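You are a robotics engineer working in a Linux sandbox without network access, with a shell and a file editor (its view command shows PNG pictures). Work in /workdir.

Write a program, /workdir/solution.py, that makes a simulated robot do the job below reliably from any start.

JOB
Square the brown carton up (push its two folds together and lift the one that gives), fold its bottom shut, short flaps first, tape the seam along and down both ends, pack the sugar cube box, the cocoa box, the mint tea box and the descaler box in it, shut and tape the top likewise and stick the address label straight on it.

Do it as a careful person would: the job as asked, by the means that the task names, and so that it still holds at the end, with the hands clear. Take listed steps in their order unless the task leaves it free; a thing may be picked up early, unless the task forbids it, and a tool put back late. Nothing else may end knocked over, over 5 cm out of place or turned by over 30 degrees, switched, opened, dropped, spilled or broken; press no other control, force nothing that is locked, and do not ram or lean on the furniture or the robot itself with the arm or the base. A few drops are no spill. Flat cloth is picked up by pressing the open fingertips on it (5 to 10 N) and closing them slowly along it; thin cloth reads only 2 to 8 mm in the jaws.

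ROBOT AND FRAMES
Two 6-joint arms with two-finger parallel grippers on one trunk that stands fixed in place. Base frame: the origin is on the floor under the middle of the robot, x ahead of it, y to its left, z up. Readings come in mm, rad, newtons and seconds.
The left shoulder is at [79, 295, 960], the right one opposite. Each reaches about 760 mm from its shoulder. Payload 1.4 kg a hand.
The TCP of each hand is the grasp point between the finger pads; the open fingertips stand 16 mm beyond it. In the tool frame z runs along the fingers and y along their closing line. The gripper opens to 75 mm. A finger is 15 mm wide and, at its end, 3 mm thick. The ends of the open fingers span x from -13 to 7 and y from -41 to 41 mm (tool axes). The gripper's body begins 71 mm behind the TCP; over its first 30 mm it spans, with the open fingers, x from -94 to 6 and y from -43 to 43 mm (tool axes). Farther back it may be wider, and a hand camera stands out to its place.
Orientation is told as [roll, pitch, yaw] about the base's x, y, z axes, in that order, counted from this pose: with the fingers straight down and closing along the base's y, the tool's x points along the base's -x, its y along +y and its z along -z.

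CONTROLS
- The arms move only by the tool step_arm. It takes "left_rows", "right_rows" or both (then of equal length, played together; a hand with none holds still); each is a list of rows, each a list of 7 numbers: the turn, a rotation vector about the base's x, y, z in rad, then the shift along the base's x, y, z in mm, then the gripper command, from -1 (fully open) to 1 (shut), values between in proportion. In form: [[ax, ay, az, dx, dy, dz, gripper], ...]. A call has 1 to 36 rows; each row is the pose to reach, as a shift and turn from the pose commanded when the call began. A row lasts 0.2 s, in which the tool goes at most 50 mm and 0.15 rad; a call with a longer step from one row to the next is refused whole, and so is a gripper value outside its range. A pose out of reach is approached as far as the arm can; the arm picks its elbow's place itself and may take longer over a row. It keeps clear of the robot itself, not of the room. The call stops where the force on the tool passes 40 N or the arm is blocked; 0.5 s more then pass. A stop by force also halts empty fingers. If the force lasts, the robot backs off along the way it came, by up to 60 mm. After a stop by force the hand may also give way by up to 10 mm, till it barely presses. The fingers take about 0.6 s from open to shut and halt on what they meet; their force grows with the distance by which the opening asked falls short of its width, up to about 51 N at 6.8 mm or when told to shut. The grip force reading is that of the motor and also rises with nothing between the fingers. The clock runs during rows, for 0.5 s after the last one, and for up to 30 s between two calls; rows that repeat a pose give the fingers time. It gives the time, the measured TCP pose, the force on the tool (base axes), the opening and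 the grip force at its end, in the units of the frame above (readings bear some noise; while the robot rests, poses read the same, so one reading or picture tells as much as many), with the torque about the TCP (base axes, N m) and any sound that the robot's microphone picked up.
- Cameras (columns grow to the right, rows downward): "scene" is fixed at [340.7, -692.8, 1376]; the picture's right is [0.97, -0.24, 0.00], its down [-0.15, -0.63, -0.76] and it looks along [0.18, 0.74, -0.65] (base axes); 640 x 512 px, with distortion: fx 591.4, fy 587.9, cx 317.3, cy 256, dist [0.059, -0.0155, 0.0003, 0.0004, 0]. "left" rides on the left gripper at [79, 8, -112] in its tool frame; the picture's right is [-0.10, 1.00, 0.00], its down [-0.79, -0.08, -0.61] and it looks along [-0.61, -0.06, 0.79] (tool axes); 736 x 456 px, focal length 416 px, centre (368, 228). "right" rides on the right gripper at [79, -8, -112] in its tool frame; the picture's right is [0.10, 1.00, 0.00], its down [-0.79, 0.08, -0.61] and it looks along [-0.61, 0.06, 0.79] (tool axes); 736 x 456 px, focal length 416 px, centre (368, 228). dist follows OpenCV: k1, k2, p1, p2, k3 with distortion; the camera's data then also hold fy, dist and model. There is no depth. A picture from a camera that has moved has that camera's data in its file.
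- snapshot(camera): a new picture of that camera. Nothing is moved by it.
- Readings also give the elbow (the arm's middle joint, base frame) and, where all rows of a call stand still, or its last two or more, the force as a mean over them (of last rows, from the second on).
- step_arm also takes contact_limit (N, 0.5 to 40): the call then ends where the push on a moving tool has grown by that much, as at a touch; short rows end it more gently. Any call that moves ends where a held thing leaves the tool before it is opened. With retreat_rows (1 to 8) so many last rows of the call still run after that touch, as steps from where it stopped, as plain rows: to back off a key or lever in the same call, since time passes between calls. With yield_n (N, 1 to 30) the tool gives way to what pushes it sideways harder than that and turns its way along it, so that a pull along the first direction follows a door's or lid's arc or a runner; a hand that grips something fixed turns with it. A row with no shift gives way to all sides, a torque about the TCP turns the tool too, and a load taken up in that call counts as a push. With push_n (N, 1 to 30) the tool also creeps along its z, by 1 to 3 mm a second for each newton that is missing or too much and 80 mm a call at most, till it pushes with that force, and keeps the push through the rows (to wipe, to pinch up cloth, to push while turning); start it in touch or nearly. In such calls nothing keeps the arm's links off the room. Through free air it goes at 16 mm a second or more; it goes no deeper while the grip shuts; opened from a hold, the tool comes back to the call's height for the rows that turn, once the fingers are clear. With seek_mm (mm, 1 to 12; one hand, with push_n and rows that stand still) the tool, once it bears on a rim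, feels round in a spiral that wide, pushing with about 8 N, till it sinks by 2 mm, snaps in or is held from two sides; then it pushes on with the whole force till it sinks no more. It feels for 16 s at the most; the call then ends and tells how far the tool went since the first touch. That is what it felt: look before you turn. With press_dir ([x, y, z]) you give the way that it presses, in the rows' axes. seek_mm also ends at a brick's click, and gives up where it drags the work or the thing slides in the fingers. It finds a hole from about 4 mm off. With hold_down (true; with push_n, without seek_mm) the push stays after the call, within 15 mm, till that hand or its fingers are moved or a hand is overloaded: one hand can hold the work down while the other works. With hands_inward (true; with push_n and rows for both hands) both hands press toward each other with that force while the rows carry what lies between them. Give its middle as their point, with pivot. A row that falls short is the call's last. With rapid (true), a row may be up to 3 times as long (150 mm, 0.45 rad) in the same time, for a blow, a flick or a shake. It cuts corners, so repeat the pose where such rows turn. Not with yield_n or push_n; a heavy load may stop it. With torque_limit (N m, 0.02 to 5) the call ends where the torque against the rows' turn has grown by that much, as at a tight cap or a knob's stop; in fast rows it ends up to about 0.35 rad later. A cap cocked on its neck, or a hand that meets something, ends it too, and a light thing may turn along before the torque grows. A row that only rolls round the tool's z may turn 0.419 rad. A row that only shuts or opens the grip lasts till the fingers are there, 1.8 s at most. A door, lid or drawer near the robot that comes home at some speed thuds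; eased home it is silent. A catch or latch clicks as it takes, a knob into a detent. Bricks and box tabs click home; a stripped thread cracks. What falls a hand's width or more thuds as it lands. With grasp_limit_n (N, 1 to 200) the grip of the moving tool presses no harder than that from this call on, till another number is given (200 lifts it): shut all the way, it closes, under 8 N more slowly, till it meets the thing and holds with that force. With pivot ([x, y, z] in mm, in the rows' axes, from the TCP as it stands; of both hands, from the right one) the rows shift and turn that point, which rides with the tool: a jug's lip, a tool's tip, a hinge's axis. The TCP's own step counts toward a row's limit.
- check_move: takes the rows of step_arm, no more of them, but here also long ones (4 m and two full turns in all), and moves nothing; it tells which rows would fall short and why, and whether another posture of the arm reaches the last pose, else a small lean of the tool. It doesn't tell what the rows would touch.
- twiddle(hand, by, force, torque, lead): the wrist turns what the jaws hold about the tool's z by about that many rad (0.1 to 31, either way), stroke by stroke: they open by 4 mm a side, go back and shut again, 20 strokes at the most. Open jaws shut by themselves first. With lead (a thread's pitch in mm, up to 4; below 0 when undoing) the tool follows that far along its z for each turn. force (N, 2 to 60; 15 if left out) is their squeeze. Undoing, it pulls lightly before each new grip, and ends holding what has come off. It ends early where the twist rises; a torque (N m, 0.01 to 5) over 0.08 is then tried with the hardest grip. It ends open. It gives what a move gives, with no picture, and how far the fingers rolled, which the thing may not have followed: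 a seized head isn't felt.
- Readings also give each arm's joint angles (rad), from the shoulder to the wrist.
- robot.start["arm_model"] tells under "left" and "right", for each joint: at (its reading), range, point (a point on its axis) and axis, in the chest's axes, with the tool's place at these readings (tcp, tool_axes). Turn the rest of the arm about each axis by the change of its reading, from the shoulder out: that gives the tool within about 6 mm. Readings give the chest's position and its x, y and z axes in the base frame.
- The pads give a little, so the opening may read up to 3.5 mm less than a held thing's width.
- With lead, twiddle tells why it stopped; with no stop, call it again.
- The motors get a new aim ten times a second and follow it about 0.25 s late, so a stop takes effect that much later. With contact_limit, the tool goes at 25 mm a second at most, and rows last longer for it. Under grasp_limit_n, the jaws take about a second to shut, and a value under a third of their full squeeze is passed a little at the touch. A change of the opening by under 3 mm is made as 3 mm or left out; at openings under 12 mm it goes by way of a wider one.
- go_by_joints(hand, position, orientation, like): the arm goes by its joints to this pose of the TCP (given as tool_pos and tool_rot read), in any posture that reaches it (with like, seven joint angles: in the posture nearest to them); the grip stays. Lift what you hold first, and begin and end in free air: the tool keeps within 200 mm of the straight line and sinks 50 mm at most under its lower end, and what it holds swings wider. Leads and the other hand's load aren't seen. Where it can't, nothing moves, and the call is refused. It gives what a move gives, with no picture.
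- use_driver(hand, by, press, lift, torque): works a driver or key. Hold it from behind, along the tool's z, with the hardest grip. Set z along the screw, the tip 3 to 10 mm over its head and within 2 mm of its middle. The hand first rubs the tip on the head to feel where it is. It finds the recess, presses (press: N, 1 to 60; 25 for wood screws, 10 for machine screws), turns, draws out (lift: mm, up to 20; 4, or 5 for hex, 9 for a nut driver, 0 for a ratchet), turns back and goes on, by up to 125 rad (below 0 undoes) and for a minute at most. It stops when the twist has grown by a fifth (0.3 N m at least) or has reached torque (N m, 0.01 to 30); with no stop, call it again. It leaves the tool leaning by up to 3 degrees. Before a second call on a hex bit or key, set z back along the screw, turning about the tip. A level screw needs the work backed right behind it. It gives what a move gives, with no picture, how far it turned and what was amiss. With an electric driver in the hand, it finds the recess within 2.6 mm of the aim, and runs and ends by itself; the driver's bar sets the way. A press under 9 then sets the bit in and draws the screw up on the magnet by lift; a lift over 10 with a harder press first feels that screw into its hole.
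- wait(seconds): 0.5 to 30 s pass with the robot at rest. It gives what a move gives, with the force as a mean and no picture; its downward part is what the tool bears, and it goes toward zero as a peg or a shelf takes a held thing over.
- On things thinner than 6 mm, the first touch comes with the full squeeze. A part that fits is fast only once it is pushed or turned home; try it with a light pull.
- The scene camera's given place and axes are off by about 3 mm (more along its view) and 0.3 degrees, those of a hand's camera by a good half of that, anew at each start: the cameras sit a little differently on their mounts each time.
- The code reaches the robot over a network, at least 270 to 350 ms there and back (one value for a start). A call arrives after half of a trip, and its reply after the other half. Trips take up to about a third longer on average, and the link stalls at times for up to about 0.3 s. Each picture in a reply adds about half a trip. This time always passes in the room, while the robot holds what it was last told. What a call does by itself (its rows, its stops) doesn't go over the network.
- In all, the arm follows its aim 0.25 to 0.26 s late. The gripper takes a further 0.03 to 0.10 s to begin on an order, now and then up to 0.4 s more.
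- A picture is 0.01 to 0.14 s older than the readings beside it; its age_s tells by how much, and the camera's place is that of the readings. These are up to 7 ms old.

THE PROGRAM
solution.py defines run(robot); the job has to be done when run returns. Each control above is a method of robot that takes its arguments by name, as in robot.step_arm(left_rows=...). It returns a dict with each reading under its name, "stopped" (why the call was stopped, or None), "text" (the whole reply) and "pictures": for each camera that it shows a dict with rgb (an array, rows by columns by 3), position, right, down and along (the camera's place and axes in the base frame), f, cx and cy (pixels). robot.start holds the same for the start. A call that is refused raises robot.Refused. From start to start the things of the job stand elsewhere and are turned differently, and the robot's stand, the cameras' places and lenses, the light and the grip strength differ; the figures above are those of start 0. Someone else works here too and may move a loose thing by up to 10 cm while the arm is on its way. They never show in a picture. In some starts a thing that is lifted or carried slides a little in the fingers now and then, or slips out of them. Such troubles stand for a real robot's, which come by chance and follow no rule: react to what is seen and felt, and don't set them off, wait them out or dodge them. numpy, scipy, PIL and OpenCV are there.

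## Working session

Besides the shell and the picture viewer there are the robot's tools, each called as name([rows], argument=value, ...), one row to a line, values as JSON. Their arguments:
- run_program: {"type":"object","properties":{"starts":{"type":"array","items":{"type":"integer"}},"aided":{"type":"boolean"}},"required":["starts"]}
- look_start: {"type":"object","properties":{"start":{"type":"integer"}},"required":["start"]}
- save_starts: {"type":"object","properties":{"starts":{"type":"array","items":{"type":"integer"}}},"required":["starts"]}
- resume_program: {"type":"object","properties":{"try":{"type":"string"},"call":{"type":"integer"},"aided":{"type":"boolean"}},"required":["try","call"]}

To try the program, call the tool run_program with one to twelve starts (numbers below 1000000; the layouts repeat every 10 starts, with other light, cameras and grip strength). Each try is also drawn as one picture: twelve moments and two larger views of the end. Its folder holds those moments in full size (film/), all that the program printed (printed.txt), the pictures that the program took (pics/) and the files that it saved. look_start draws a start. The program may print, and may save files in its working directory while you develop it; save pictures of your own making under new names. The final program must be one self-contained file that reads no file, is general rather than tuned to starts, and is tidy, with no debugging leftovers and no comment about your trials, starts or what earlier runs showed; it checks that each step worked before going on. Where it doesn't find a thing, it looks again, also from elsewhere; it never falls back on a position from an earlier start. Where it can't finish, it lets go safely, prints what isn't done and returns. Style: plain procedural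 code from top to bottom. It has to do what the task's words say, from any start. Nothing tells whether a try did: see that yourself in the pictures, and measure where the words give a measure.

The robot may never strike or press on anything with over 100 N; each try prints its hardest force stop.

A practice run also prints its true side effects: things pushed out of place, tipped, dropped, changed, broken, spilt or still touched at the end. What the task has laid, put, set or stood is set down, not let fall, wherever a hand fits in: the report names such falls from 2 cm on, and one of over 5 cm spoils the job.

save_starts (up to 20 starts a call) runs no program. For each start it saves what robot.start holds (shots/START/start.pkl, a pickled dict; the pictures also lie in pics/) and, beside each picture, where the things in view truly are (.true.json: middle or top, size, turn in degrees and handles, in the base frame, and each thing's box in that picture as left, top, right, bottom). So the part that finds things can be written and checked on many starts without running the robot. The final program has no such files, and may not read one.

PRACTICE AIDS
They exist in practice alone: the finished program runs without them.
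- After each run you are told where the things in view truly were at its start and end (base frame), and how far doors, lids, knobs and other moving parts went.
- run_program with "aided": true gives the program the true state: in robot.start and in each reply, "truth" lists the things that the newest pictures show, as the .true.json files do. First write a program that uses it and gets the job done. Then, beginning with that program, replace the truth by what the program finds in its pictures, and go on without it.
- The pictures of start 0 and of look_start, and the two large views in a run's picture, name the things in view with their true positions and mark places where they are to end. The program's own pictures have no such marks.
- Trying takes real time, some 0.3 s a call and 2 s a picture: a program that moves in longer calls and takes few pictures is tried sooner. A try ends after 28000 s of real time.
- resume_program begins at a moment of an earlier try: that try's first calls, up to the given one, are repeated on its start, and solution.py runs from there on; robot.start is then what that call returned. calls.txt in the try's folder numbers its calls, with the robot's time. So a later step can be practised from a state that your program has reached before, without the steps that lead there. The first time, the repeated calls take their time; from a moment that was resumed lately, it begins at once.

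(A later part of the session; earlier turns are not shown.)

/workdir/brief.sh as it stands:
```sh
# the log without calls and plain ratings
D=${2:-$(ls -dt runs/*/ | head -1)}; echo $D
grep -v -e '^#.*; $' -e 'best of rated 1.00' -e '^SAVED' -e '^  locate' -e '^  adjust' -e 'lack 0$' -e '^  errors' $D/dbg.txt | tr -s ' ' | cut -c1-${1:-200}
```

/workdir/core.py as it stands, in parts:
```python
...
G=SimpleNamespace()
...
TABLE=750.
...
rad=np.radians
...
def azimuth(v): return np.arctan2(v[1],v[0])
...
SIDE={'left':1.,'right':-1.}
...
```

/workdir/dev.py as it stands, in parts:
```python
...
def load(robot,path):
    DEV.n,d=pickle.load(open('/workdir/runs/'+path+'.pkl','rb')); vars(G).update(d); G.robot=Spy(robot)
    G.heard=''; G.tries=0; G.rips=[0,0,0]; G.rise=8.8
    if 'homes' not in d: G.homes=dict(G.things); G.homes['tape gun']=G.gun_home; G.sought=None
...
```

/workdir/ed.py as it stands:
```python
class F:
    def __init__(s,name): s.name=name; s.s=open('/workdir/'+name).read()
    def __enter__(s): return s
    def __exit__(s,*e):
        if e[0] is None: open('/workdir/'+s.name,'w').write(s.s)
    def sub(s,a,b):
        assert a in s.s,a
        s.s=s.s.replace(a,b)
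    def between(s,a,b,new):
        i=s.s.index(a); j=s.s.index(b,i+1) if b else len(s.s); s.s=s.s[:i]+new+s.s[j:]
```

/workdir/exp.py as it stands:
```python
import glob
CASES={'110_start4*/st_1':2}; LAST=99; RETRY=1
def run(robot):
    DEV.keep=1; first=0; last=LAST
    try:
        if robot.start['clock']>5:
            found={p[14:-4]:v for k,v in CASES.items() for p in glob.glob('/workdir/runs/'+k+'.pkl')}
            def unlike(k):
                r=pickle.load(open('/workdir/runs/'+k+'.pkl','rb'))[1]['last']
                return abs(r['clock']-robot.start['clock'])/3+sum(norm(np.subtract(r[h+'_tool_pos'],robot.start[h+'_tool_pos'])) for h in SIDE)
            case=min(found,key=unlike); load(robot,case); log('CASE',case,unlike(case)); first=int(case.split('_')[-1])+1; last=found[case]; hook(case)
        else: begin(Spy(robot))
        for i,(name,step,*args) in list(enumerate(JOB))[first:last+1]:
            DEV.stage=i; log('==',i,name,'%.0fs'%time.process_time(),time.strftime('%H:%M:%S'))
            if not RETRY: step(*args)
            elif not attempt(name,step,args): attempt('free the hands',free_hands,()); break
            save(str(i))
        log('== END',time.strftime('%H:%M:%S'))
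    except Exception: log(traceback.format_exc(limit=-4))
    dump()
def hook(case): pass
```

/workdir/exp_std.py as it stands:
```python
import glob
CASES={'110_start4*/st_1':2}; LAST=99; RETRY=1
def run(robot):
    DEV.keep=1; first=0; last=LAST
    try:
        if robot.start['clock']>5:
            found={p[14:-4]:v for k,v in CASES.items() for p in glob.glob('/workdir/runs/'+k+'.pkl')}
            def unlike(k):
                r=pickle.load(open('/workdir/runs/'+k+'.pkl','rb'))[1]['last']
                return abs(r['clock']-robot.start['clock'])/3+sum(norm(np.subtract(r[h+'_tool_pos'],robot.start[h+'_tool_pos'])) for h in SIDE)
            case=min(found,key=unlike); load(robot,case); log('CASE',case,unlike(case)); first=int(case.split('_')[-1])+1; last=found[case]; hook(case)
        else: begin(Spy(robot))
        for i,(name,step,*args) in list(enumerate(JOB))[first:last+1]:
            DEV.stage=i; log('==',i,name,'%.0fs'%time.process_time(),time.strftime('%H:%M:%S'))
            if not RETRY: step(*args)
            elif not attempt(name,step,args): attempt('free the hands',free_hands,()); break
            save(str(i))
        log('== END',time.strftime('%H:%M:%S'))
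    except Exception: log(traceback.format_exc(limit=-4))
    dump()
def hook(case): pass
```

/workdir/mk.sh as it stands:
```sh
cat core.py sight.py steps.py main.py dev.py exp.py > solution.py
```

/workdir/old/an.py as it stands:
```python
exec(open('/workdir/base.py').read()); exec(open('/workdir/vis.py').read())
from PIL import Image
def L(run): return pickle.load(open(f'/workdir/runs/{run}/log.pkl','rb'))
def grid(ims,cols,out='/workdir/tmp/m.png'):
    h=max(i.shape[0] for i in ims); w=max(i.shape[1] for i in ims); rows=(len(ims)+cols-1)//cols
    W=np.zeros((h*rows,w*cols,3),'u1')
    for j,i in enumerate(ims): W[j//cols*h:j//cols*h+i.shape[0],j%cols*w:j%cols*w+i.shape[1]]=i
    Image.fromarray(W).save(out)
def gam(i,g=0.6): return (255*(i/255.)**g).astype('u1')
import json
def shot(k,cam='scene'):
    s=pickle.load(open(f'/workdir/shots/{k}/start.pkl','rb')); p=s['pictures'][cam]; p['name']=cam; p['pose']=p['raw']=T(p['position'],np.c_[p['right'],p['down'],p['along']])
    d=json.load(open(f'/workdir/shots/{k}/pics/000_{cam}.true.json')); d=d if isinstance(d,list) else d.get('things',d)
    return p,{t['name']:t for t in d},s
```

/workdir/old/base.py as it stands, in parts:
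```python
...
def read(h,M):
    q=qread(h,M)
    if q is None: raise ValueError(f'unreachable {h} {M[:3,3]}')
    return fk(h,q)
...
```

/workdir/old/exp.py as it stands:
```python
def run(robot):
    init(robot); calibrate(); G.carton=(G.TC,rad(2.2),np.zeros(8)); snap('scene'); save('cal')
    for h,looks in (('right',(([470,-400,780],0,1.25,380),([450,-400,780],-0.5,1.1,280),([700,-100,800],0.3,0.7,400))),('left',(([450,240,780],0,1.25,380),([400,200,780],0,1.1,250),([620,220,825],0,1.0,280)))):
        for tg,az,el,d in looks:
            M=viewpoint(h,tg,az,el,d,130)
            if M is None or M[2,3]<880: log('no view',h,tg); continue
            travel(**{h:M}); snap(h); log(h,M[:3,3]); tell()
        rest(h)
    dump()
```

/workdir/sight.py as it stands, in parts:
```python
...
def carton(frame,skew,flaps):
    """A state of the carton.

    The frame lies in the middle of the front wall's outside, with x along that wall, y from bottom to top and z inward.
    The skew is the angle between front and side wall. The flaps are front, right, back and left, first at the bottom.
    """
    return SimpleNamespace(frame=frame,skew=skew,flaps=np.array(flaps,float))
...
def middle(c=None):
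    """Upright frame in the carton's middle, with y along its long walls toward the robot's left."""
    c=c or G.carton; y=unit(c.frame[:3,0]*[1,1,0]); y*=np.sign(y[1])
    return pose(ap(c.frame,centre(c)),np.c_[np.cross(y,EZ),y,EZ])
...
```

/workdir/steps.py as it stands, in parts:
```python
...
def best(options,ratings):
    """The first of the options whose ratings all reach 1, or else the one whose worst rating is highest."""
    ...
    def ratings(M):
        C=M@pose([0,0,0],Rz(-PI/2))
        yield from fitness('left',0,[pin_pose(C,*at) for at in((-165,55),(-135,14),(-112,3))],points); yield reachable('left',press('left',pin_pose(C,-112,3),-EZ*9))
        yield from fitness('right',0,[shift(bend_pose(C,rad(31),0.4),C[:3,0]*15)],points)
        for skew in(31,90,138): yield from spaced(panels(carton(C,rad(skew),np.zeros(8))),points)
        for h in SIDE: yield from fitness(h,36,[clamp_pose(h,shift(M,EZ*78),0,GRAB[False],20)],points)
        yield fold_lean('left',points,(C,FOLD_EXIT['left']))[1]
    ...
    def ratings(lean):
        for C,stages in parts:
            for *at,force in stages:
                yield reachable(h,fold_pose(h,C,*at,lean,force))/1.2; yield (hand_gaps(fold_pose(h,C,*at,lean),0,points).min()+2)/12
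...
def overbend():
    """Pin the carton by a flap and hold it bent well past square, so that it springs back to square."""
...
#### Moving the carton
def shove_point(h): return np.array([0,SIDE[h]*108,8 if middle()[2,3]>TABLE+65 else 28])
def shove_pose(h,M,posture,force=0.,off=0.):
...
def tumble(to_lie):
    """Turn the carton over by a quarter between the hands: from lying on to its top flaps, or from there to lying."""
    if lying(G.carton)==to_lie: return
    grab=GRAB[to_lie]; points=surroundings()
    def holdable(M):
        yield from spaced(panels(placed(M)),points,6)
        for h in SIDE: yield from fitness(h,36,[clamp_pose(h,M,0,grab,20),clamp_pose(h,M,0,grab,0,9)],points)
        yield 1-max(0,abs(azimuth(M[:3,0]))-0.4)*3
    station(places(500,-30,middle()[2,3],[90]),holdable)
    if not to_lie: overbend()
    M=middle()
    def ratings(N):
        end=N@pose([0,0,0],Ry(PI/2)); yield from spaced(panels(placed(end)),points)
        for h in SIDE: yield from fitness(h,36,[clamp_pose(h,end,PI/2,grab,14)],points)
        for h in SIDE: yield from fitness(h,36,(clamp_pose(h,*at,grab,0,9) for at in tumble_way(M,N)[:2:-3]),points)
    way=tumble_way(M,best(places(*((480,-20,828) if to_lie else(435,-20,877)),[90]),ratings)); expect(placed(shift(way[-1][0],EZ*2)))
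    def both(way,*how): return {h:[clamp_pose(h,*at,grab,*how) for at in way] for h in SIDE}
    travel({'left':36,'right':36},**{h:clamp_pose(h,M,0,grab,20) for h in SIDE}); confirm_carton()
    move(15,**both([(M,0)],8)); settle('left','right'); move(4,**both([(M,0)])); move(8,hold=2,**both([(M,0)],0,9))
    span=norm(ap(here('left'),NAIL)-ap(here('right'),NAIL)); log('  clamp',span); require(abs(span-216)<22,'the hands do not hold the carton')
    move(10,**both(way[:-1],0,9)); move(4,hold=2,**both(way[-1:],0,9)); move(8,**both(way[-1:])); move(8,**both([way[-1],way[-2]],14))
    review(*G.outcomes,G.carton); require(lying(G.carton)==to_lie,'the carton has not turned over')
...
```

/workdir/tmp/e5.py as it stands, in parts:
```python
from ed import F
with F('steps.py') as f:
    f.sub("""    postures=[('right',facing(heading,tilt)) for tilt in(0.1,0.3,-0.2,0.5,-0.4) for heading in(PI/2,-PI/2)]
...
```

```bash
cd /workdir; cat > t23.py <<'E'
exec(open('an.py').read())
import glob
VERB=False
class Done(Exception): pass
def station(options,ratings):
    options=list(options); M=best(options,ratings); r=np.array(list(ratings(M))); now=np.array(list(ratings(middle())))
    print(d[5:],'now',middle()[:2,3].round(),round(np.degrees(azimuth(middle()[:3,1]))),'%.2f @%d'%(now.min(),now.argmin()),'best',M[:2,3].round(),'%.2f @%d'%(r.min(),r.argmin()),len(r),'sk',round(np.degrees(G.carton.skew)))
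    if d[-1]=='4': print(now.round(1)); print(r.round(1)); print({n:G.things[n][:2,3].round() for n in G.things})
    raise Done
for d in sorted(glob.glob('runs/150_start*'))+sorted(glob.glob('runs/142_start*'))+sorted(glob.glob('runs/126_start*')):
    try: DEV.n,s=pickle.load(open(f'{d}/st_3.pkl','rb'))
    except Exception: continue
    vars(G).update(s); G.tries=0
    try: tumble(False)
    except Done: pass
E
time python3 t23.py; for d in runs/1{26,42,50}_start*; do echo -n "$d: "; grep -v fold_lean $d/dbg.txt | awk '/^== 3/{p=1} /^== 5/{p=0} p' | grep "SEE carton" | sed 's/.*true sk \([0-9]*\).*/\1/' | uniq | tr '\n' ' '; grep -v fold_lean $d/dbg.txt | awk '/^== 4/{p=1} /^== 5/{p=0} p' | grep -c shove_post; done
```

```text
150_start70 now [507. -53.] 86 1.00 @20 best [500. -45.] 1.00 @20 21 sk 90
150_start71 now [496. -24.] 83 1.00 @20 best [500. -30.] 1.00 @20 21 sk 92
150_start72 now [489. -19.] 84 1.00 @20 best [500. -30.] 1.00 @20 21 sk 93
150_start73 now [464. -97.] 94 0.37 @16 best [485. -75.] 1.00 @20 21 sk 90
150_start74 now [ 505. -103.] 95 -0.17 @13 best [ 455. -105.] 0.51 @12 21 sk 90
[13.9 14.4 21.4 16.5 18.1 25.7 26.1 17.1  1.4  2.1 12.7  5.3  1.  -0.2  1.2  1.4  0.3  1.7  0.4  1.2  1. ]
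[16.8 24.3 22.6 16.3 17.6 27.2 25.8 16.5 11.  11.7 21.4 11.8  0.5  1.4  0.6  3.4  0.5  1.1  0.7  1.3  1. ]
{'leaflet': array([ 647., -161.]), 'tape gun': array([ 574., -481.]), 'label': array([566., 169.]), 'sugar cube box': array([309., 145.]), 'mint tea box': array([392., 131.]), 'descaler box': array([438., 244.]), 'cocoa box': array([313., 244.]), 'beyond the boxes': array([  0., 364.])}
150_start75 now [499. -92.] 89 0.93 @16 best [515. -90.] 0.96 @16 21 sk 90
150_start76 now [483. -67.] 84 1.00 @20 best [500. -60.] 1.00 @20 21 sk 90
150_start77 now [ 484. -100.] 84 0.84 @13 best [ 560. -105.] 0.81 @16 21 sk 90
150_start78 now [506. -29.] 97 -0.12 @13 best [455. -45.] 1.00 @20 21 sk 90
150_start79 now [495. -50.] 90 1.00 @20 best [500. -45.] 1.00 @20 21 sk 90
142_start60 now [506. -64.] 87 1.00 @20 best [500. -45.] 1.00 @13 21 sk 90
142_start61 now [493. -27.] 83 1.00 @20 best [500. -30.] 1.00 @20 21 sk 90
142_start62 now [475.  -9.] 92 0.71 @14 best [500. -30.] 1.00 @20 21 sk 90
142_start63 now [460. -94.] 97 0.21 @18 best [485. -75.] 1.00 @20 21 sk 90
142_start64 now [479. -84.] 99 -9.04 @12 best [455. -90.] 0.59 @12 21 sk 93
[14.6 17.6 18.8 13.9 19.  27.2 26.  17.6  4.6  5.2 15.9 10.9 -9.   1.7 -9.   2.8  0.2  1.6 -9.   1.2  1. ]
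[16.9 24.5 20.5 16.  18.3 28.6 25.5 17.  11.2 11.9 20.4 11.8  0.6  1.1  0.6  2.9  0.7  1.2  0.9  1.4  1. ]
{'leaflet': array([ 648., -159.]), 'tape gun': array([ 573., -478.]), 'label': array([565., 171.]), 'sugar cube box': array([312., 149.]), 'mint tea box': array([436., 145.]), 'descaler box': array([436., 245.]), 'cocoa box': array([311., 248.]), 'beyond the boxes': array([  0., 368.])}
142_start65 now [ 483. -104.] 87 1.00 @20 best [500. -90.] 0.98 @16 21 sk 90
142_start66 now [500. -69.] 82 0.20 @13 best [500. -60.] 1.00 @20 21 sk 92
142_start67 now [ 481. -101.] 86 0.86 @13 best [ 575. -105.] 0.85 @13 21 sk 90
142_start68 now [505. -25.] 97 -0.18 @13 best [470. -60.] 0.96 @13 21 sk 90
142_start69 now [481. -43.] 94 1.00 @20 best [500. -45.] 1.00 @20 21 sk 94
126_start50 now [503. -51.] 80 0.92 @18 best [500. -45.] 1.00 @20 21 sk 92
126_start51 now [506. -27.] 79 0.75 @18 best [500. -30.] 1.00 @20 21 sk 93
126_start52 now [488.   7.] 92 0.72 @13 best [500. -30.] 0.97 @17 21 sk 90
126_start53 now [ 478. -108.] 91 0.52 @16 best [485. -75.] 1.00 @20 21 sk 90
126_start54 now [ 483. -104.] 99 -9.01 @12 best [455. -90.] 0.54 @12 21 sk 92
[15.7 16.1 20.4 15.8 21.4 24.5 27.7 20.   3.2  3.8 14.6  9.2 -9.   1.3 -9.   3.   0.3  1.7  0.2  1.2  1. ]
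[15.7 23.6 19.6 14.9 17.5 29.  25.  16.2 10.3 11.  19.7 11.   0.5  0.6  0.6  2.5  0.8  1.2  1.   1.5  1. ]
{'leaflet': array([ 643., -163.]), 'tape gun': array([ 569., -482.]), 'label': array([562., 165.]), 'sugar cube box': array([309., 141.]), 'mint tea box': array([434., 140.]), 'descaler box': array([434., 240.]), 'cocoa box': array([309., 241.]), 'beyond the boxes': array([  0., 361.])}
126_start55 now [506. -87.] 89 1.00 @20 best [500. -75.] 1.00 @20 21 sk 93
126_start56 now [481. -59.] 94 0.48 @12 best [500. -60.] 1.00 @20 21 sk 90
126_start58 now [477. -25.] 101 -9.02 @12 best [470. -60.] 1.00 @20 21 sk 90
126_start59 now [490. -59.] 91 1.00 @20 best [500. -45.] 1.00 @20 21 sk 90
runs/126_start50: 31   SEE carton [503. -51. 828.] 80 sk 92 [0 0 0 0 0 0 0 0] 92   SEE carton [432. -20. 877.] 90 sk 89 [-2  1  1  0  0  0  0  0] 0
runs/126_start51: 27   SEE carton [506. -27. 828.] 79 sk 93 [0 0 0 0 0 0 0 0] 92   SEE carton [423. -22. 877.] 89 sk 90 [0 1 0 1 0 0 0 0] 0
runs/126_start52: 25   SEE carton [488.   7. 828.] 92 sk 90 [0 0 0 0 0 0 0 0] 92   SEE carton [436.  -6. 877.] 89 sk 90 [-1 -1  1  1  0  0  0  0] 0
runs/126_start53: 28   SEE carton [ 478. -108.  828.] 91 sk 90 [0 0 0 0 0 0 0 0] 92   SEE carton [485. -77. 828.] 90 sk 85 [0 0 0 0 0 0 0 0] 85   SEE carton [432. -25. 877.] 92 sk 88 [-1 -1  1  1  0  0  0  0] 4
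runs/126_start54: 23 92 84 87 4
runs/126_start55: 33 92 87 0
runs/126_start56: 27   SEE carton [481. -59. 828.] 94 sk 90 [0 0 0 0 0 0 0 0] 92   SEE carton [501. -56. 826.] 89 sk 76 [0 0 0 0 0 0 0 0] 76 89 4
runs/126_start57: 0
runs/126_start58: 23   SEE carton [477. -25. 828.] 101 sk 90 [0 0 0 0 0 0 0 0] 92 77 76 89 4
runs/126_start59: 30   SEE carton [490. -59. 828.] 91 sk 90 [0 0 0 0 0 0 0 0] 92   SEE carton [429. -22. 877.] 91 sk 89 [0 2 0 3 0 0 0 0] 0
runs/142_start60: 30   SEE carton [506. -64. 828.] 87 sk 90 [0 0 0 0 0 0 0 0] 92   SEE carton [433. -24. 877.] 92 sk 88 [-3  0  1  2  0  0  0  0] 0
runs/142_start61: 27   SEE carton [493. -27. 828.] 83 sk 90 [0 0 0 0 0 0 0 0] 92 0
runs/142_start62: 23   SEE carton [475.  -9. 828.] 92 sk 90 [0 0 0 0 0 0 0 0] 92   SEE carton [433.  -8. 877.] 90 sk 91 [-5  0  2  2  0  0  0  0] 0
runs/142_start63: 27 92 76 4
runs/142_start64: 20 92   SEE carton [453. -87. 827.] 90 sk 78 [0 0 0 0 0 0 0 0] 78   SEE carton [420.  -7. 877.] 92 sk 88 [0 0 1 1 0 0 0 0] 4
runs/142_start65: 32 92   SEE carton [429. -22. 877.] 91 sk 88 [ 0 -1  0  2  0  0  0  0] 0
runs/142_start66: 27 92   SEE carton [500. -60. 828.] 90 sk 92 [0 0 0 0 0 0 0 0] 92 89 4
runs/142_start67: 27 92   SEE carton [437. -22. 877.] 92 sk 87 [0 0 0 1 0 0 0 0] 0
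runs/142_start68: 26   SEE carton [505. -25. 828.] 97 sk 90 [0 0 0 0 0 0 0 0] 92   SEE carton [469. -56. 827.] 89 sk 79 [0 0 0 0 0 0 0 0] 79   SEE carton [403. -21. 877.] 89 sk 90 [-1 -1  1  2  0  0  0  0] 4
runs/142_start69: 29   SEE carton [481. -43. 828.] 94 sk 94 [0 0 0 0 0 0 0 0] 92 90 0
runs/150_start70: 30   SEE carton [507. -53. 828.] 86 sk 90 [0 0 0 0 0 0 0 0] 92 88 0
runs/150_start71: 26 92   SEE carton [435.  -6. 877.] 86 sk 94 [ 0 -1  1 -2  0  0  0  0] 0
runs/150_start72: 25   SEE carton [489. -19. 828.] 84 sk 93 [0 0 0 0 0 0 0 0] 92   SEE carton [435. -11. 877.] 90 sk 90 [-1 -2  0  1  0  0  0  0] 0
runs/150_start73: 28 92 76 92 87 4
runs/150_start74: 26 92 77 4
runs/150_start75: 30   SEE carton [499. -92. 828.] 89 sk 90 [0 0 0 0 0 0 0 0] 92   SEE carton [436. -23. 877.] 90 sk 90 [-1 -1  2  4  0  0  0  0] 0
runs/150_start76: 25   SEE carton [483. -67. 828.] 84 sk 90 [0 0 0 0 0 0 0 0] 92   SEE carton [437. -21. 877.] 92 sk 88 [2 0 1 2 0 0 0 0] 0
runs/150_start77: 26 92 86 0
runs/150_start78: 27   SEE carton [506. -29. 828.] 97 sk 90 [0 0 0 0 0 0 0 0] 92   SEE carton [455. -45. 828.] 90 sk 90 [0 0 0 0 0 0 0 0] 87 89 4
runs/150_start79: 32   SEE carton [495. -50. 828.] 90 sk 90 [0 0 0 0 0 0 0 0] 92   SEE carton [430. -22. 877.] 91 sk 89 [0 0 1 2 0 0 0 0] 0
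real	0m9.262s
user	0m8.730s
sys	0m0.193s
```

```bash
cd /workdir; grep -v fold_lean runs/142_start63/dbg.txt | awk '/^== 4/{p=1} p' | grep -v "best of rated 1.00\|^  locate\|lack 0" | tr -s ' ' | cut -c1-230 | sed -n 14,42p; echo;  for r in 142_start66 150_start78 150_start73 126_start53 126_start56; do grep -v fold_lean runs/$r/dbg.txt | awk '/^== 4/{p=1} p' | grep "L .*R " | sed -n 1,6p | grep "e=\[ *[-0-9.]* *[0-9][0-9]\." | head -2 | tr -s ' '| cut -c1-200; done
```

```text
 carton ['scene'] [ 1.3 17.8] [ -1. -12.9] seen 0.93 agree 0.89 doubt 0.3 cover 58050
 SEE carton [486. -74. 826.] 89 sk 77 [0 0 0 0 0 0 0 0] err [-1. -1.9 -0.1] 0.0 true sk 76 [0 0 0 0 0 0 0 0] tilt 0
#135 t=366 L [464.5 66.5 875.2] e=[-2.1 -5.4 2.9] F=[0.1 0.4 2.1] w=36.1; 
#136 t=371 R [ 459.8 -216.6 872. ] e=[-1.4 2.4 -0.4] F=[-2.6 -1.6 3.8] w=36.1; 
 carton ['scene'] [104.9 -7.3] [-6.7 -0. ] seen 0.51 agree 0.50 doubt 0.8 cover 24260
 SEE carton [591. -81. 826.] 82 sk 77 [0 0 0 0 0 0 0 0] err [103.9 -9.5 -0.2] -6.7 true sk 76 [0 0 0 0 0 0 0 0] tilt 0
TROUBLE the carton is not where it was [('tumble', 962), ('confirm_carton', 618)]
#138 t=373 L [464. 64.3 875.9] e=[ 0.1 -2.3 1.3] F=[ 2.9 0.6 -1.9] w=36.1; R [ 460.4 -214.4 872.7] e=[0.5 2.1 0.7] F=[-3.4 -0.4 4.8] w=36.1; 
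#139 t=375 L [446.1 105.2 874.6] e=[-0.6 -2.8 -3.3] F=[ 2.4 -0.8 -1.3] w=36.1; 
#140 t=377 R [ 440.7 -255.4 871.3] e=[-0.4 2. -3.8] F=[-0.1 1.9 -3.4] w=36.1; 
#141 t=384 L [ 238.9 535.9 1004.1] e=[-0.4 -2.8 -2.3] F=[ 0.6 1.2 -2.3] w=36.1; 
#142 t=389 R [ 176.2 -431.2 997.7] e=[ 2.3 -3.3 2.2] F=[ 0.4 0.9 -2.1] w=36.1; 
 carton ['scene'] [-0. 0.] [-0. -0.] seen 0.93 agree 0.89 doubt 0.3 cover 61025
 carton ['scene'] [ 84.5 -99.2] [45.9 -2.7 -0.7 5.2 1. 1.7] seen 0.83 agree 0.30 doubt 1.5 cover 36043
 SEE carton [486. -74. 826.] 89 sk 77 [0 0 0 0 0 0 0 0] err [-1. -1.9 -0.1] 0.0 true sk 76 [0 0 0 0 0 0 0 0] tilt 0
 SEE label [598. 173. 825.] -4 err [-0.8 -1.4 0. ] 0.7
 SEE sugar cube box [354. 160. 768.] -14 err [-1.5 -1.4 0. ] -0.0
 SEE cocoa box [364. 269. 770.] -18 err [-1.8 -0.7 0. ] 0.4
 SEE descaler box [478. 219. 765.] 7 err [-1.9 -2.1 0. ] -0.1
#145 t=400 L [465. 71.3 872.3] e=[-1.5 -0.6 -0.1] F=[0.4 0.1 3. ] w=36.1; 
#146 t=406 R [ 462.1 -215.6 873.2] e=[0.9 3.4 0.9] F=[-1.2 -0.3 0.4] w=36.1; 
 carton ['scene'] [106.1 -6.9] [-6.2 -0. ] seen 0.51 agree 0.47 doubt 0.8 cover 23812
 SEE carton [592. -81. 826.] 83 sk 77 [0 0 0 0 0 0 0 0] err [105.1 -9.2 -0.2] -6.3 true sk 76 [0 0 0 0 0 0 0 0] tilt 0
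TROUBLE the carton is not where it was [('tumble', 962), ('confirm_carton', 618)]
#148 t=408 L [463.2 70.9 870.8] e=[-1.7 -0.4 -1.5] F=[1.6 1.1 2. ] w=36.1; R [ 462.6 -213. 874. ] e=[0.4 2.6 0.9] F=[-0.5 -1.3 2. ] w=36.1; 
#149 t=409 L [445.8 111.6 872.1] e=[-1.9 -1.2 -3.4] F=[ 2.4 -1.3 -3.4] w=36.1; 
#150 t=412 R [ 444.8 -256. 875.4] e=[ 1.4 0.4 -1. ] F=[ 1.7 -2.2 -0.2] w=36.1; 
#151 t=419 L [ 238.9 540.4 1008.4] e=[-0.5 1.7 2.1] F=[ 0.7 -0.3 -2.3] w=36.1; 
#152 t=424 R [ 177.1 -431.5 999.9] e=[ 3.2 -3.7 4.3] F=[ 1.2 -1.2 -1.9] w=36.1; 

#137 t=356 L [506.6 50.3 844.4] e=[17.7 26.4 -9.1] F=[-1.9 7.1 0.6] w=0.0; R [ 472.7 -185.7 843.8] e=[ 9.9 -23.6 -6.8] F=[-2.1 -5.4 0.2] w=0.0; 
#138 t=360 L [491.3 59.3 843.5] e=[ 13.6 27.2 -14.8] F=[ 4. 4.9 -0.2] w=0.0; R [ 487.3 -179.7 842.9] e=[ 13.2 -24.2 -3.7] F=[-3.4 -4.9 2.5] w=0.0; 
#123 t=333 L [478.8 86.5 843.9] e=[ 7.3 32.3 -16.9] F=[-1.7 8.2 -0.3] w=0.0; R [ 505.1 -149.6 840.7] e=[ 15.5 -32.3 -5.3] F=[ 0.1 -6.4 -1. ] w=0.0; 
#124 t=336 L [442.6 74.4 842.7] e=[ 11.1 30.6 -15. ] F=[0.1 6.5 0. ] w=0.0; R [ 441.7 -166.7 840.4] e=[ 11.2 -24.2 -8.5] F=[ 3.2 -4.2 -2.5] w=0.0; 
#120 t=323 L [444.2 17.1 852.5] e=[ 6.8 23.8 -13.5] F=[ 0.4 6.9 -0.2] w=0.0; R [ 453.7 -215.7 837.6] e=[ 10.1 -21.1 -6.8] F=[ 0.2 -6.6 0.4] w=0.0; 
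#121 t=326 L [478.1 38. 857.8] e=[14.9 21.3 -2.1] F=[-4. 6.8 1.6] w=0.0; R [ 466.8 -193.6 838.8] e=[ 7.6 -21.5 -7.2] F=[-0.9 -6.6 -0.4] w=0.0; 
#104 t=273 L [465.6 11. 845.6] e=[ 9.5 28.5 -18.6] F=[-2. 7.3 -0.3] w=0.0; R [ 462.5 -228. 837.2] e=[ 9.7 -22.7 -7.6] F=[ 0.7 -7.1 1.7] w=0.0; 
#105 t=276 L [474.1 42.5 844.2] e=[ 10.3 25.7 -16.7] F=[3.3 3.8 0.6] w=0.0; R [ 469.4 -197.3 838. ] e=[ 10.1 -25. -8.2] F=[-1.8 -7.6 1.9] w=0.0; 
#133 t=337 L [462.7 58.2 849.4] e=[ 8.2 26. -12.6] F=[-1.8 7.7 -1. ] w=0.0; R [ 474.4 -179.2 839.9] e=[ 13.2 -22.8 -5.1] F=[-0.1 -7.3 2.2] w=0.0; 
#134 t=340 L [493.4 56.9 855.9] e=[15.5 24.7 -2.1] F=[-4.3 6.7 1.4] w=0.0; R [ 484.3 -178. 838.8] e=[ 10. -22.5 -7.7] F=[-3.7 -6.9 0.9] w=0.0; 
```

```bash
cd /workdir; python3 - <<'E'
from ed import F
with F('steps.py') as f:
    f.sub("    if not to_lie: overbend()\n","    if G.carton.skew<rad(70): overbend()\n")
    f.sub("def shove_point(h): return np.array([0,SIDE[h]*108,8 if middle()[2,3]>TABLE+65+0 else 28])" if 0 else "def shove_point(h): return np.array([0,SIDE[h]*108,8 if middle()[2,3]>TABLE+65 else 28])","def shove_point(h): return np.array([0,SIDE[h]*108,8 if middle()[2,3]>TABLE+65 else 28])")
E
grep -n "def middle" -A8 sight.py; grep -n "def lying" -A2 sight.py
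```

```text
48:def middle(c=None):
49-    """Upright frame in the carton's middle, with y along its long walls toward the robot's left."""
50-    c=c or G.carton; y=unit(c.frame[:3,0]*[1,1,0]); y*=np.sign(y[1])
51-    return pose(ap(c.frame,centre(c)),np.c_[np.cross(y,EZ),y,EZ])
52-def placed(M,c=None):
53-    """The carton as it would be with its middle at M."""
54-    c=c or G.carton; return carton(M@inv(middle(c))@c.frame,c.skew,c.flaps)
55-def lying(c): return abs(c.frame[2,1])<0.5
56-def upper_flaps(c):
55:def lying(c): return abs(c.frame[2,1])<0.5
56-def upper_flaps(c):
57-    """Numbers of the flaps at the upper end of the standing carton: the near and far long one, the left and right short one."""
```

```bash
cd /workdir; python3 - <<'E'
from ed import F
with F('steps.py') as f:
    f.sub("def shove_point(h): return np.array([0,SIDE[h]*108,8 if middle()[2,3]>TABLE+65 else 28])",
    'def shove_point(h):\n    """Where a hand presses on its end wall. The left one rides up and would shear the lying carton, so it starts lower."""\n    return np.array([0,SIDE[h]*108,8-6*SIDE[h] if middle()[2,3]>TABLE+65 else 28])')
E
sed -i "s#^CASES=.*#CASES={'150_start74/st_3':4,'150_start73/st_3':4,'150_start77/st_5':9}; LAST=99; RETRY=1#" exp.py; sh mk.sh
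```

```text
(no output)
```

resume_program(try="150_start74", call=177, aided=true)

```text
start 74: the program ran to its end; ended at 571 s after 27 calls; force stops 0; side effects: none; picture: runs/151_start74/film.png
truly, at the start (base frame, mm): brown carton middle [405.0, -56.0, 752.0], turned -90.0 degrees; sugar cube box middle [310.0, 144.0, 768.0], turned 0.0 degrees; brown carton inside top [360.0, -56.0, 828.0], turned -90.0 degrees; cocoa box middle [310.0, 244.0, 770.0], turned 0.0 degrees; mint tea box middle [435.0, 144.0, 770.0], turned 0.0 degrees; descaler box middle [435.0, 244.0, 765.0], turned 0.0 degrees; address label middle [564.0, 169.0, 825.0], turned -90.0 degrees; brown carton left bottom flap middle [320.0, -26.0, 758.0], turned to 0.0 degrees (shut 90.0, open 0.0); brown carton front bottom flap middle [316.0, -56.0, 752.0], turned to 0.0 degrees (shut 90.0, open 0.0); brown carton left wall middle [405.0, -26.0, 758.0], turned to 2.0 degrees (shut 90.0, open 0.0); brown carton back bottom flap middle [316.0, -206.0, 761.0], turned to 0.0 degrees (shut 90.0, open 0.0); brown carton right bottom flap middle [320.0, -236.0, 754.0], turned to -0.0 degrees (shut 90.0, open 0.0); brown carton back wall middle [405.0, -206.0, 761.0], turned to 178.0 degrees (shut 90.0, open 0.0); brown carton left top flap middle [490.0, -26.0, 758.0], turned to 0.0 degrees (shut 90.0, open 0.0); brown carton right wall middle [405.0, -236.0, 754.0], turned to 2.0 degrees (shut 90.0, open 0.0); brown carton front top flap middle [494.0, -56.0, 752.0], turned to 0.0 degrees (shut 90.0, open 0.0)
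truly, at the end (base frame, mm): brown carton middle [345.0, -6.0, 876.0], turned -88.0 degrees; sugar cube box middle [307.0, 145.0, 768.0], turned 0.0 degrees; brown carton inside top [421.0, -3.0, 921.0], turned -88.0 degrees; cocoa box middle [310.0, 244.0, 770.0], turned 0.0 degrees; mint tea box middle [389.0, 134.0, 770.0], turned -2.0 degrees; descaler box middle [435.0, 244.0, 765.0], turned 0.0 degrees; address label middle [564.0, 169.0, 825.0], turned -90.0 degrees; teal t-shirt middle [388.0, 492.0, 799.0], its own corners (two of the hem, then the upper outer ends) [[395.0, 400.0, 758.0], [370.0, 503.0, 757.0], [511.0, 412.0, 767.0], [328.0, 425.0, 756.0]], the middle of its top edge [419.0, 601.0, 759.0], 12% lying open; kit crate middle [410.0, 501.0, 792.0], turned 0.0 degrees; red tape gun middle [429.0, -431.0, 779.0], turned 0.0 degrees; brown carton right bottom flap middle [425.0, -112.0, 961.0], turned to 0.0 degrees (shut 90.0, open 0.0); brown carton right wall middle [425.0, -112.0, 876.0], turned to 88.0 degrees (shut 90.0, open 0.0)
truly, parts that move: brown carton left bottom flap turns from 90 (shut) to 0 (open) degrees: 0 at the start, 0 to 0 on the way, 0 at the end; brown carton front bottom flap turns from 90 (shut) to 0 (open) degrees: 0 at the start, -0.1 to 0 on the way, 0 at the end; brown carton left wall turns from 90 (shut) to 0 (open) degrees: 2 at the start, 2 to 135 on the way, 88 at the end; brown carton back bottom flap turns from 90 (shut) to 0 (open) degrees: 0 at the start, 0 to 0 on the way, 0 at the end; brown carton right bottom flap turns from 90 (shut) to 0 (open) degrees: -0 at the start, -0 to -0 on the way, 0 at the end; brown carton back wall turns from 90 (shut) to 0 (open) degrees: 178 at the start, 45 to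 178 on the way, 92 at the end; brown carton left top flap turns from 90 (shut) to 0 (open) degrees: 0 at the start, 0 to 0 on the way, 0 at the end; brown carton right wall turns from 90 (shut) to 0 (open) degrees: 2 at the start, 2 to 135 on the way, 88 at the end
```

resume_program(try="150_start77", call=147, aided=true)

```text
start 77: the program ran to its end; ended at 774 s after 129 calls; force stops 0; side effects: none; picture: runs/152_start77/film.png
truly, at the start (base frame, mm): brown carton middle [528.0, -33.0, 752.0], turned -98.0 degrees; sugar cube box middle [405.0, 127.0, 768.0], turned 2.0 degrees; brown carton inside top [484.0, -26.0, 828.0], turned -98.0 degrees; cocoa box middle [400.0, 220.0, 770.0], turned -14.0 degrees; mint tea box middle [521.0, 132.0, 770.0], turned -21.0 degrees; descaler box middle [526.0, 240.0, 765.0], turned 16.0 degrees; address label middle [688.0, 152.0, 825.0], turned -100.0 degrees; brown carton back bottom flap middle [419.0, -168.0, 761.0], turned to 0.0 degrees (shut 90.0, open 0.0); brown carton front bottom flap middle [440.0, -20.0, 752.0], turned to 0.0 degrees (shut 90.0, open 0.0); brown carton left bottom flap middle [448.0, 9.0, 758.0], turned to 0.0 degrees (shut 90.0, open 0.0); brown carton right bottom flap middle [418.0, -199.0, 754.0], turned to -0.0 degrees (shut 90.0, open 0.0); teal t-shirt middle [487.0, 493.0, 799.0], its own corners (two of the hem, then the upper outer ends) [[495.0, 400.0, 758.0], [469.0, 503.0, 757.0], [611.0, 412.0, 767.0], [428.0, 425.0, 756.0]], the middle of its top edge [519.0, 601.0, 759.0], 12% lying open; brown carton back wall middle [507.0, -181.0, 761.0], turned to 178.0 degrees (shut 90.0, open 0.0); kit crate middle [510.0, 501.0, 792.0], turned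 0.0 degrees; brown carton left wall middle [532.0, -3.0, 758.0], turned to 2.0 degrees (shut 90.0, open 0.0); brown carton right wall middle [502.0, -211.0, 754.0], turned to 2.0 degrees (shut 90.0, open 0.0)
truly, at the end (base frame, mm): brown carton middle [448.0, -148.0, 876.0], turned -35.0 degrees; sugar cube box middle [405.0, 127.0, 768.0], turned 2.0 degrees; brown carton inside top [492.0, -85.0, 921.0], turned -35.0 degrees; cocoa box middle [400.0, 220.0, 770.0], turned -14.0 degrees; mint tea box middle [521.0, 132.0, 770.0], turned -21.0 degrees; descaler box middle [526.0, 240.0, 765.0], turned 16.0 degrees; address label middle [688.0, 152.0, 825.0], turned -100.0 degrees; teal t-shirt middle [487.0, 493.0, 799.0], its own corners (two of the hem, then the upper outer ends) [[495.0, 400.0, 758.0], [469.0, 503.0, 757.0], [611.0, 412.0, 767.0], [428.0, 425.0, 756.0]], the middle of its top edge [519.0, 601.0, 759.0], 12% lying open; kit crate middle [510.0, 501.0, 792.0], turned 0.0 degrees; red tape gun middle [516.0, -476.0, 779.0], turned 35.0 degrees; brown carton front bottom flap middle [470.0, -117.0, 927.0], turned to 90.3 degrees (shut 90.0, open 0.0); brown carton front top flap middle [448.0, -148.0, 788.0], turned to 0.4 degrees (shut 90.0, open 0.0)
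truly, parts that move: brown carton back bottom flap turns from 90 (shut) to 0 (open) degrees: 0 at the start, -1.5 to 90.6 on the way, 90.6 at the end; brown carton front bottom flap turns from 90 (shut) to 0 (open) degrees: 0 at the start, -2.2 to 90.6 on the way, 90.3 at the end; brown carton left bottom flap turns from 90 (shut) to 0 (open) degrees: 0 at the start, 0 to 164 on the way, 99.7 at the end; brown carton right bottom flap turns from 90 (shut) to 0 (open) degrees: -0 at the start, -0 to 165.5 on the way, 100.7 at the end; brown carton back wall turns from 90 (shut) to 0 (open) degrees: 178 at the start, 45 to 178 on the way, 92.5 at the end; brown carton left wall turns from 90 (shut) to 0 (open) degrees: 2 at the start, 2 to 135 on the way, 87.5 at the end; brown carton right wall turns from 90 (shut) to 0 (open) degrees: 2 at the start, 2 to 135 on the way, 87.5 at the end; brown carton back top flap turns from 90 (shut) to 0 (open) degrees: 0 at the start, -0.1 to 0.6 on the way, -0.1 at the end
```

```bash
cd /workdir; sh brief.sh 200 runs/151_start74 | grep -v "^#.*e=\[ *-\?[0-9]\.[0-9]* *-\?[0-9]\.[0-9]* *-\?[0-9]\.[0-9]*\]" | head -20; grep "L .*R " runs/151_start74/dbg.txt | sed -n 3,6p | tr -s ' '; sh brief.sh 160 runs/152_start77 | grep -v "^#" | awk '/^== 9/{p=1} p' | tr '\n' '|' | cut -c1-2500; grep -c leant runs/152_start77/dbg.txt
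```

```text
runs/151_start74
CASE 150_start74/st_3 0.6353098171170021
== 4 turn the bottom up 1s 14:55:38
 best of rated 0.51 @13 tumble.<locals>.holdable
 best of rated 0.87 @7 shove_postures.<locals>.<lambda>
 best of rated 0.87 @28 shove_postures.<locals>.on_the_way
 route left 1 4 lack 0 
 route right 1 13 lack 0 
 carton ['scene'] [-1.1 6. ] [-0.1 0.2] seen 0.39 agree 0.78 doubt 0.5 cover 34901
 SEE carton [504. -97. 828.] 95 sk 90 [0 0 0 0 0 0 0 0] err [ 1.5 2.8 -0.6] -0.2 true sk 92 [0 0 0 0 0 0 0 0] tilt 0
 carton ['scene'] [-1.1 5.9] [-0.1 0.2] seen 0.39 agree 0.78 doubt 0.5 cover 34996
 SEE carton [504. -97. 828.] 95 sk 90 [0 0 0 0 0 0 0 0] err [ 1.5 2.8 -0.6] -0.2 true sk 92 [0 0 0 0 0 0 0 0] tilt 0
 route left 1 3 lack 0 
 carton ['scene'] [ 0.6 -3.2] [-1.9 2.1] seen 0.96 agree 0.99 doubt 0.2 cover 72308
 SEE carton [ 456. -105. 828.] 88 sk 92 [0 0 0 0 0 0 0 0] err [ 1.8 -0. -0.5] -0.4 true sk 91 [0 0 0 0 0 0 0 0] tilt 0
 best of rated -0.05 @12 tumble.<locals>.ratings
 route left 1 28 lack 1 
 carton ['scene'] [-0.2 0.2] [-0. 0.] seen 0.33 agree 1.00 doubt 0.4 cover 34956
 SEE carton [ 455. -105. 828.] 88 sk 92 [0 0 0 0 0 0 0 0] err [ 1.6 0.2 -0.6] -0.3 true sk 91 [0 0 0 0 0 0 0 0] tilt 0
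 clamp 215.4646885633089
#183 t=502 L [481.5 16. 841.4] e=[ 2.5 33.1 -21.4] F=[-0.6 8. -0.2] w=0.0; R [ 501.7 -222.3 846.8] e=[ 16.7 -30. -1.2] F=[ 1. -6.6 -0.3] w=0.0; 
#184 t=505 L [447.7 15.6 841.2] e=[ 9.6 30.7 -19.3] F=[3.1 4.3 0.6] w=0.0; R [ 444. -227.1 847.1] e=[ 15.4 -24.3 -3.5] F=[ 2.2 -5.2 -1.7] w=0.0; 
#185 t=508 L [443. 45.6 834.5] e=[-2.7 -0.2 -3.1] F=[ 1.9 -3.4 -0.2] w=0.0; R [ 446.8 -256. 849.3] e=[ 2.1 -0.7 3.8] F=[-2.4 2.4 0.9] w=0.0; 
#192 t=536 L [436.1 28.2 872.4] e=[-1.9 -0.4 -1.9] F=[-3. 1. 3.1] w=36.0; R [ 430.1 -240. 875.7] e=[ 1. -1.9 1.7] F=[ 0.9 -2.5 1.9] w=36.0; 
== 9 tape the seam 13s 15:01:39| SEE tape gun [ 662. -429. 779.] 36 err [3. 1.3 0. ] 0.7| route right 2 15 lack 0 | route left 1 4 lack 0 | gun aside 7 score 15.3| carton ['scene'] [ 0.4 -0.1] [ 0.4 -0. -0.9 0.2 -0.1 0.3] seen 0.29 agree 0.95 doubt 0.6 cover 9607| SEE carton [493. -87. 877.] 144 sk 88 [ 41 103 43 99 0 0 0 0] err [-1.8 -0.1 0.6] 0.3 true sk 88 [ 43 101 43 100 0 0 0 0] tilt 0| carton ['scene'] [-1.4 0.6] [-0.5 -0.1] seen 0.21 agree 0.96 doubt 0.8 cover 6315| straddle 1.0468245534912817 44.03793184789838| roll [ 1.1 -110.1 5.8] -1| touch [ 1.1 -110.1 5.8]| roll [ -2.9 -111. 36.8] 1| roll [ 0.9 -111. 43.8] 1| roll [ 2.9 -105.8 54.6] -1| roll [ -2.2 -82.3 59.3] 0| roll [ -5.7 -62.7 57. ] 4| roll [ -1.2 -34.8 57.2] 4| roll [ 0. -4.8 56.7] 4| route left 2 8 lack 0 | roll [-1.8 30. 53.9] 5| roll [-1. 54.7 53.5] 6| roll [-0.9 82.9 53.2] 7| roll [ 0.8 91.3 56.6] 6| roll [ 7.2 104.2 57.1] 2| roll [ -1.6 121.5 41.1] 3| far| roll [ 8.2 127.9 36.7] -2| roll [ -3.4 114.1 19.6] 0| roll [ -2.8 113.4 8.5] 1| roll [ -1.4 113.8 0.4] 2| down 113.79844766935076 0.4106896178223991| roll [ 3.8 114.4 1.5] 0| roll [ 3.9 115.1 4.8] -2| roll [ 3.8 119.1 5.9] -5| sounds [' rip, rip', ' rip rip rip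 rip, rip rip rip, rip', ' rip rip ']| route right 4 135 lack 3 | carton ['scene'] [-0.9 -0.1] [ 0.7 -0.1] seen 1.00 agree 0.90 doubt 0.3 cover 49593| SEE carton [492. -88. 877.] 145 sk 87 [90 90 90 90 0 0 0 0] err [-3. 0.1 0.6] -0.1 true sk 87 [90 90 90 90 0 0 0 0] tilt 0| seam [1. 1. 1. 1. 1. 1. 1. 1. 1. 1. 1. 1. 1.]|== END 15:03:44|
0
```

```bash
cd /workdir; cp exp_std.py exp.py; sh mk.sh; mkdir -p bak; cp core.py sight.py steps.py main.py bak/; df -h . | tail -1
```

```text
/dev/vda        252G   13G   70G  15% /
```

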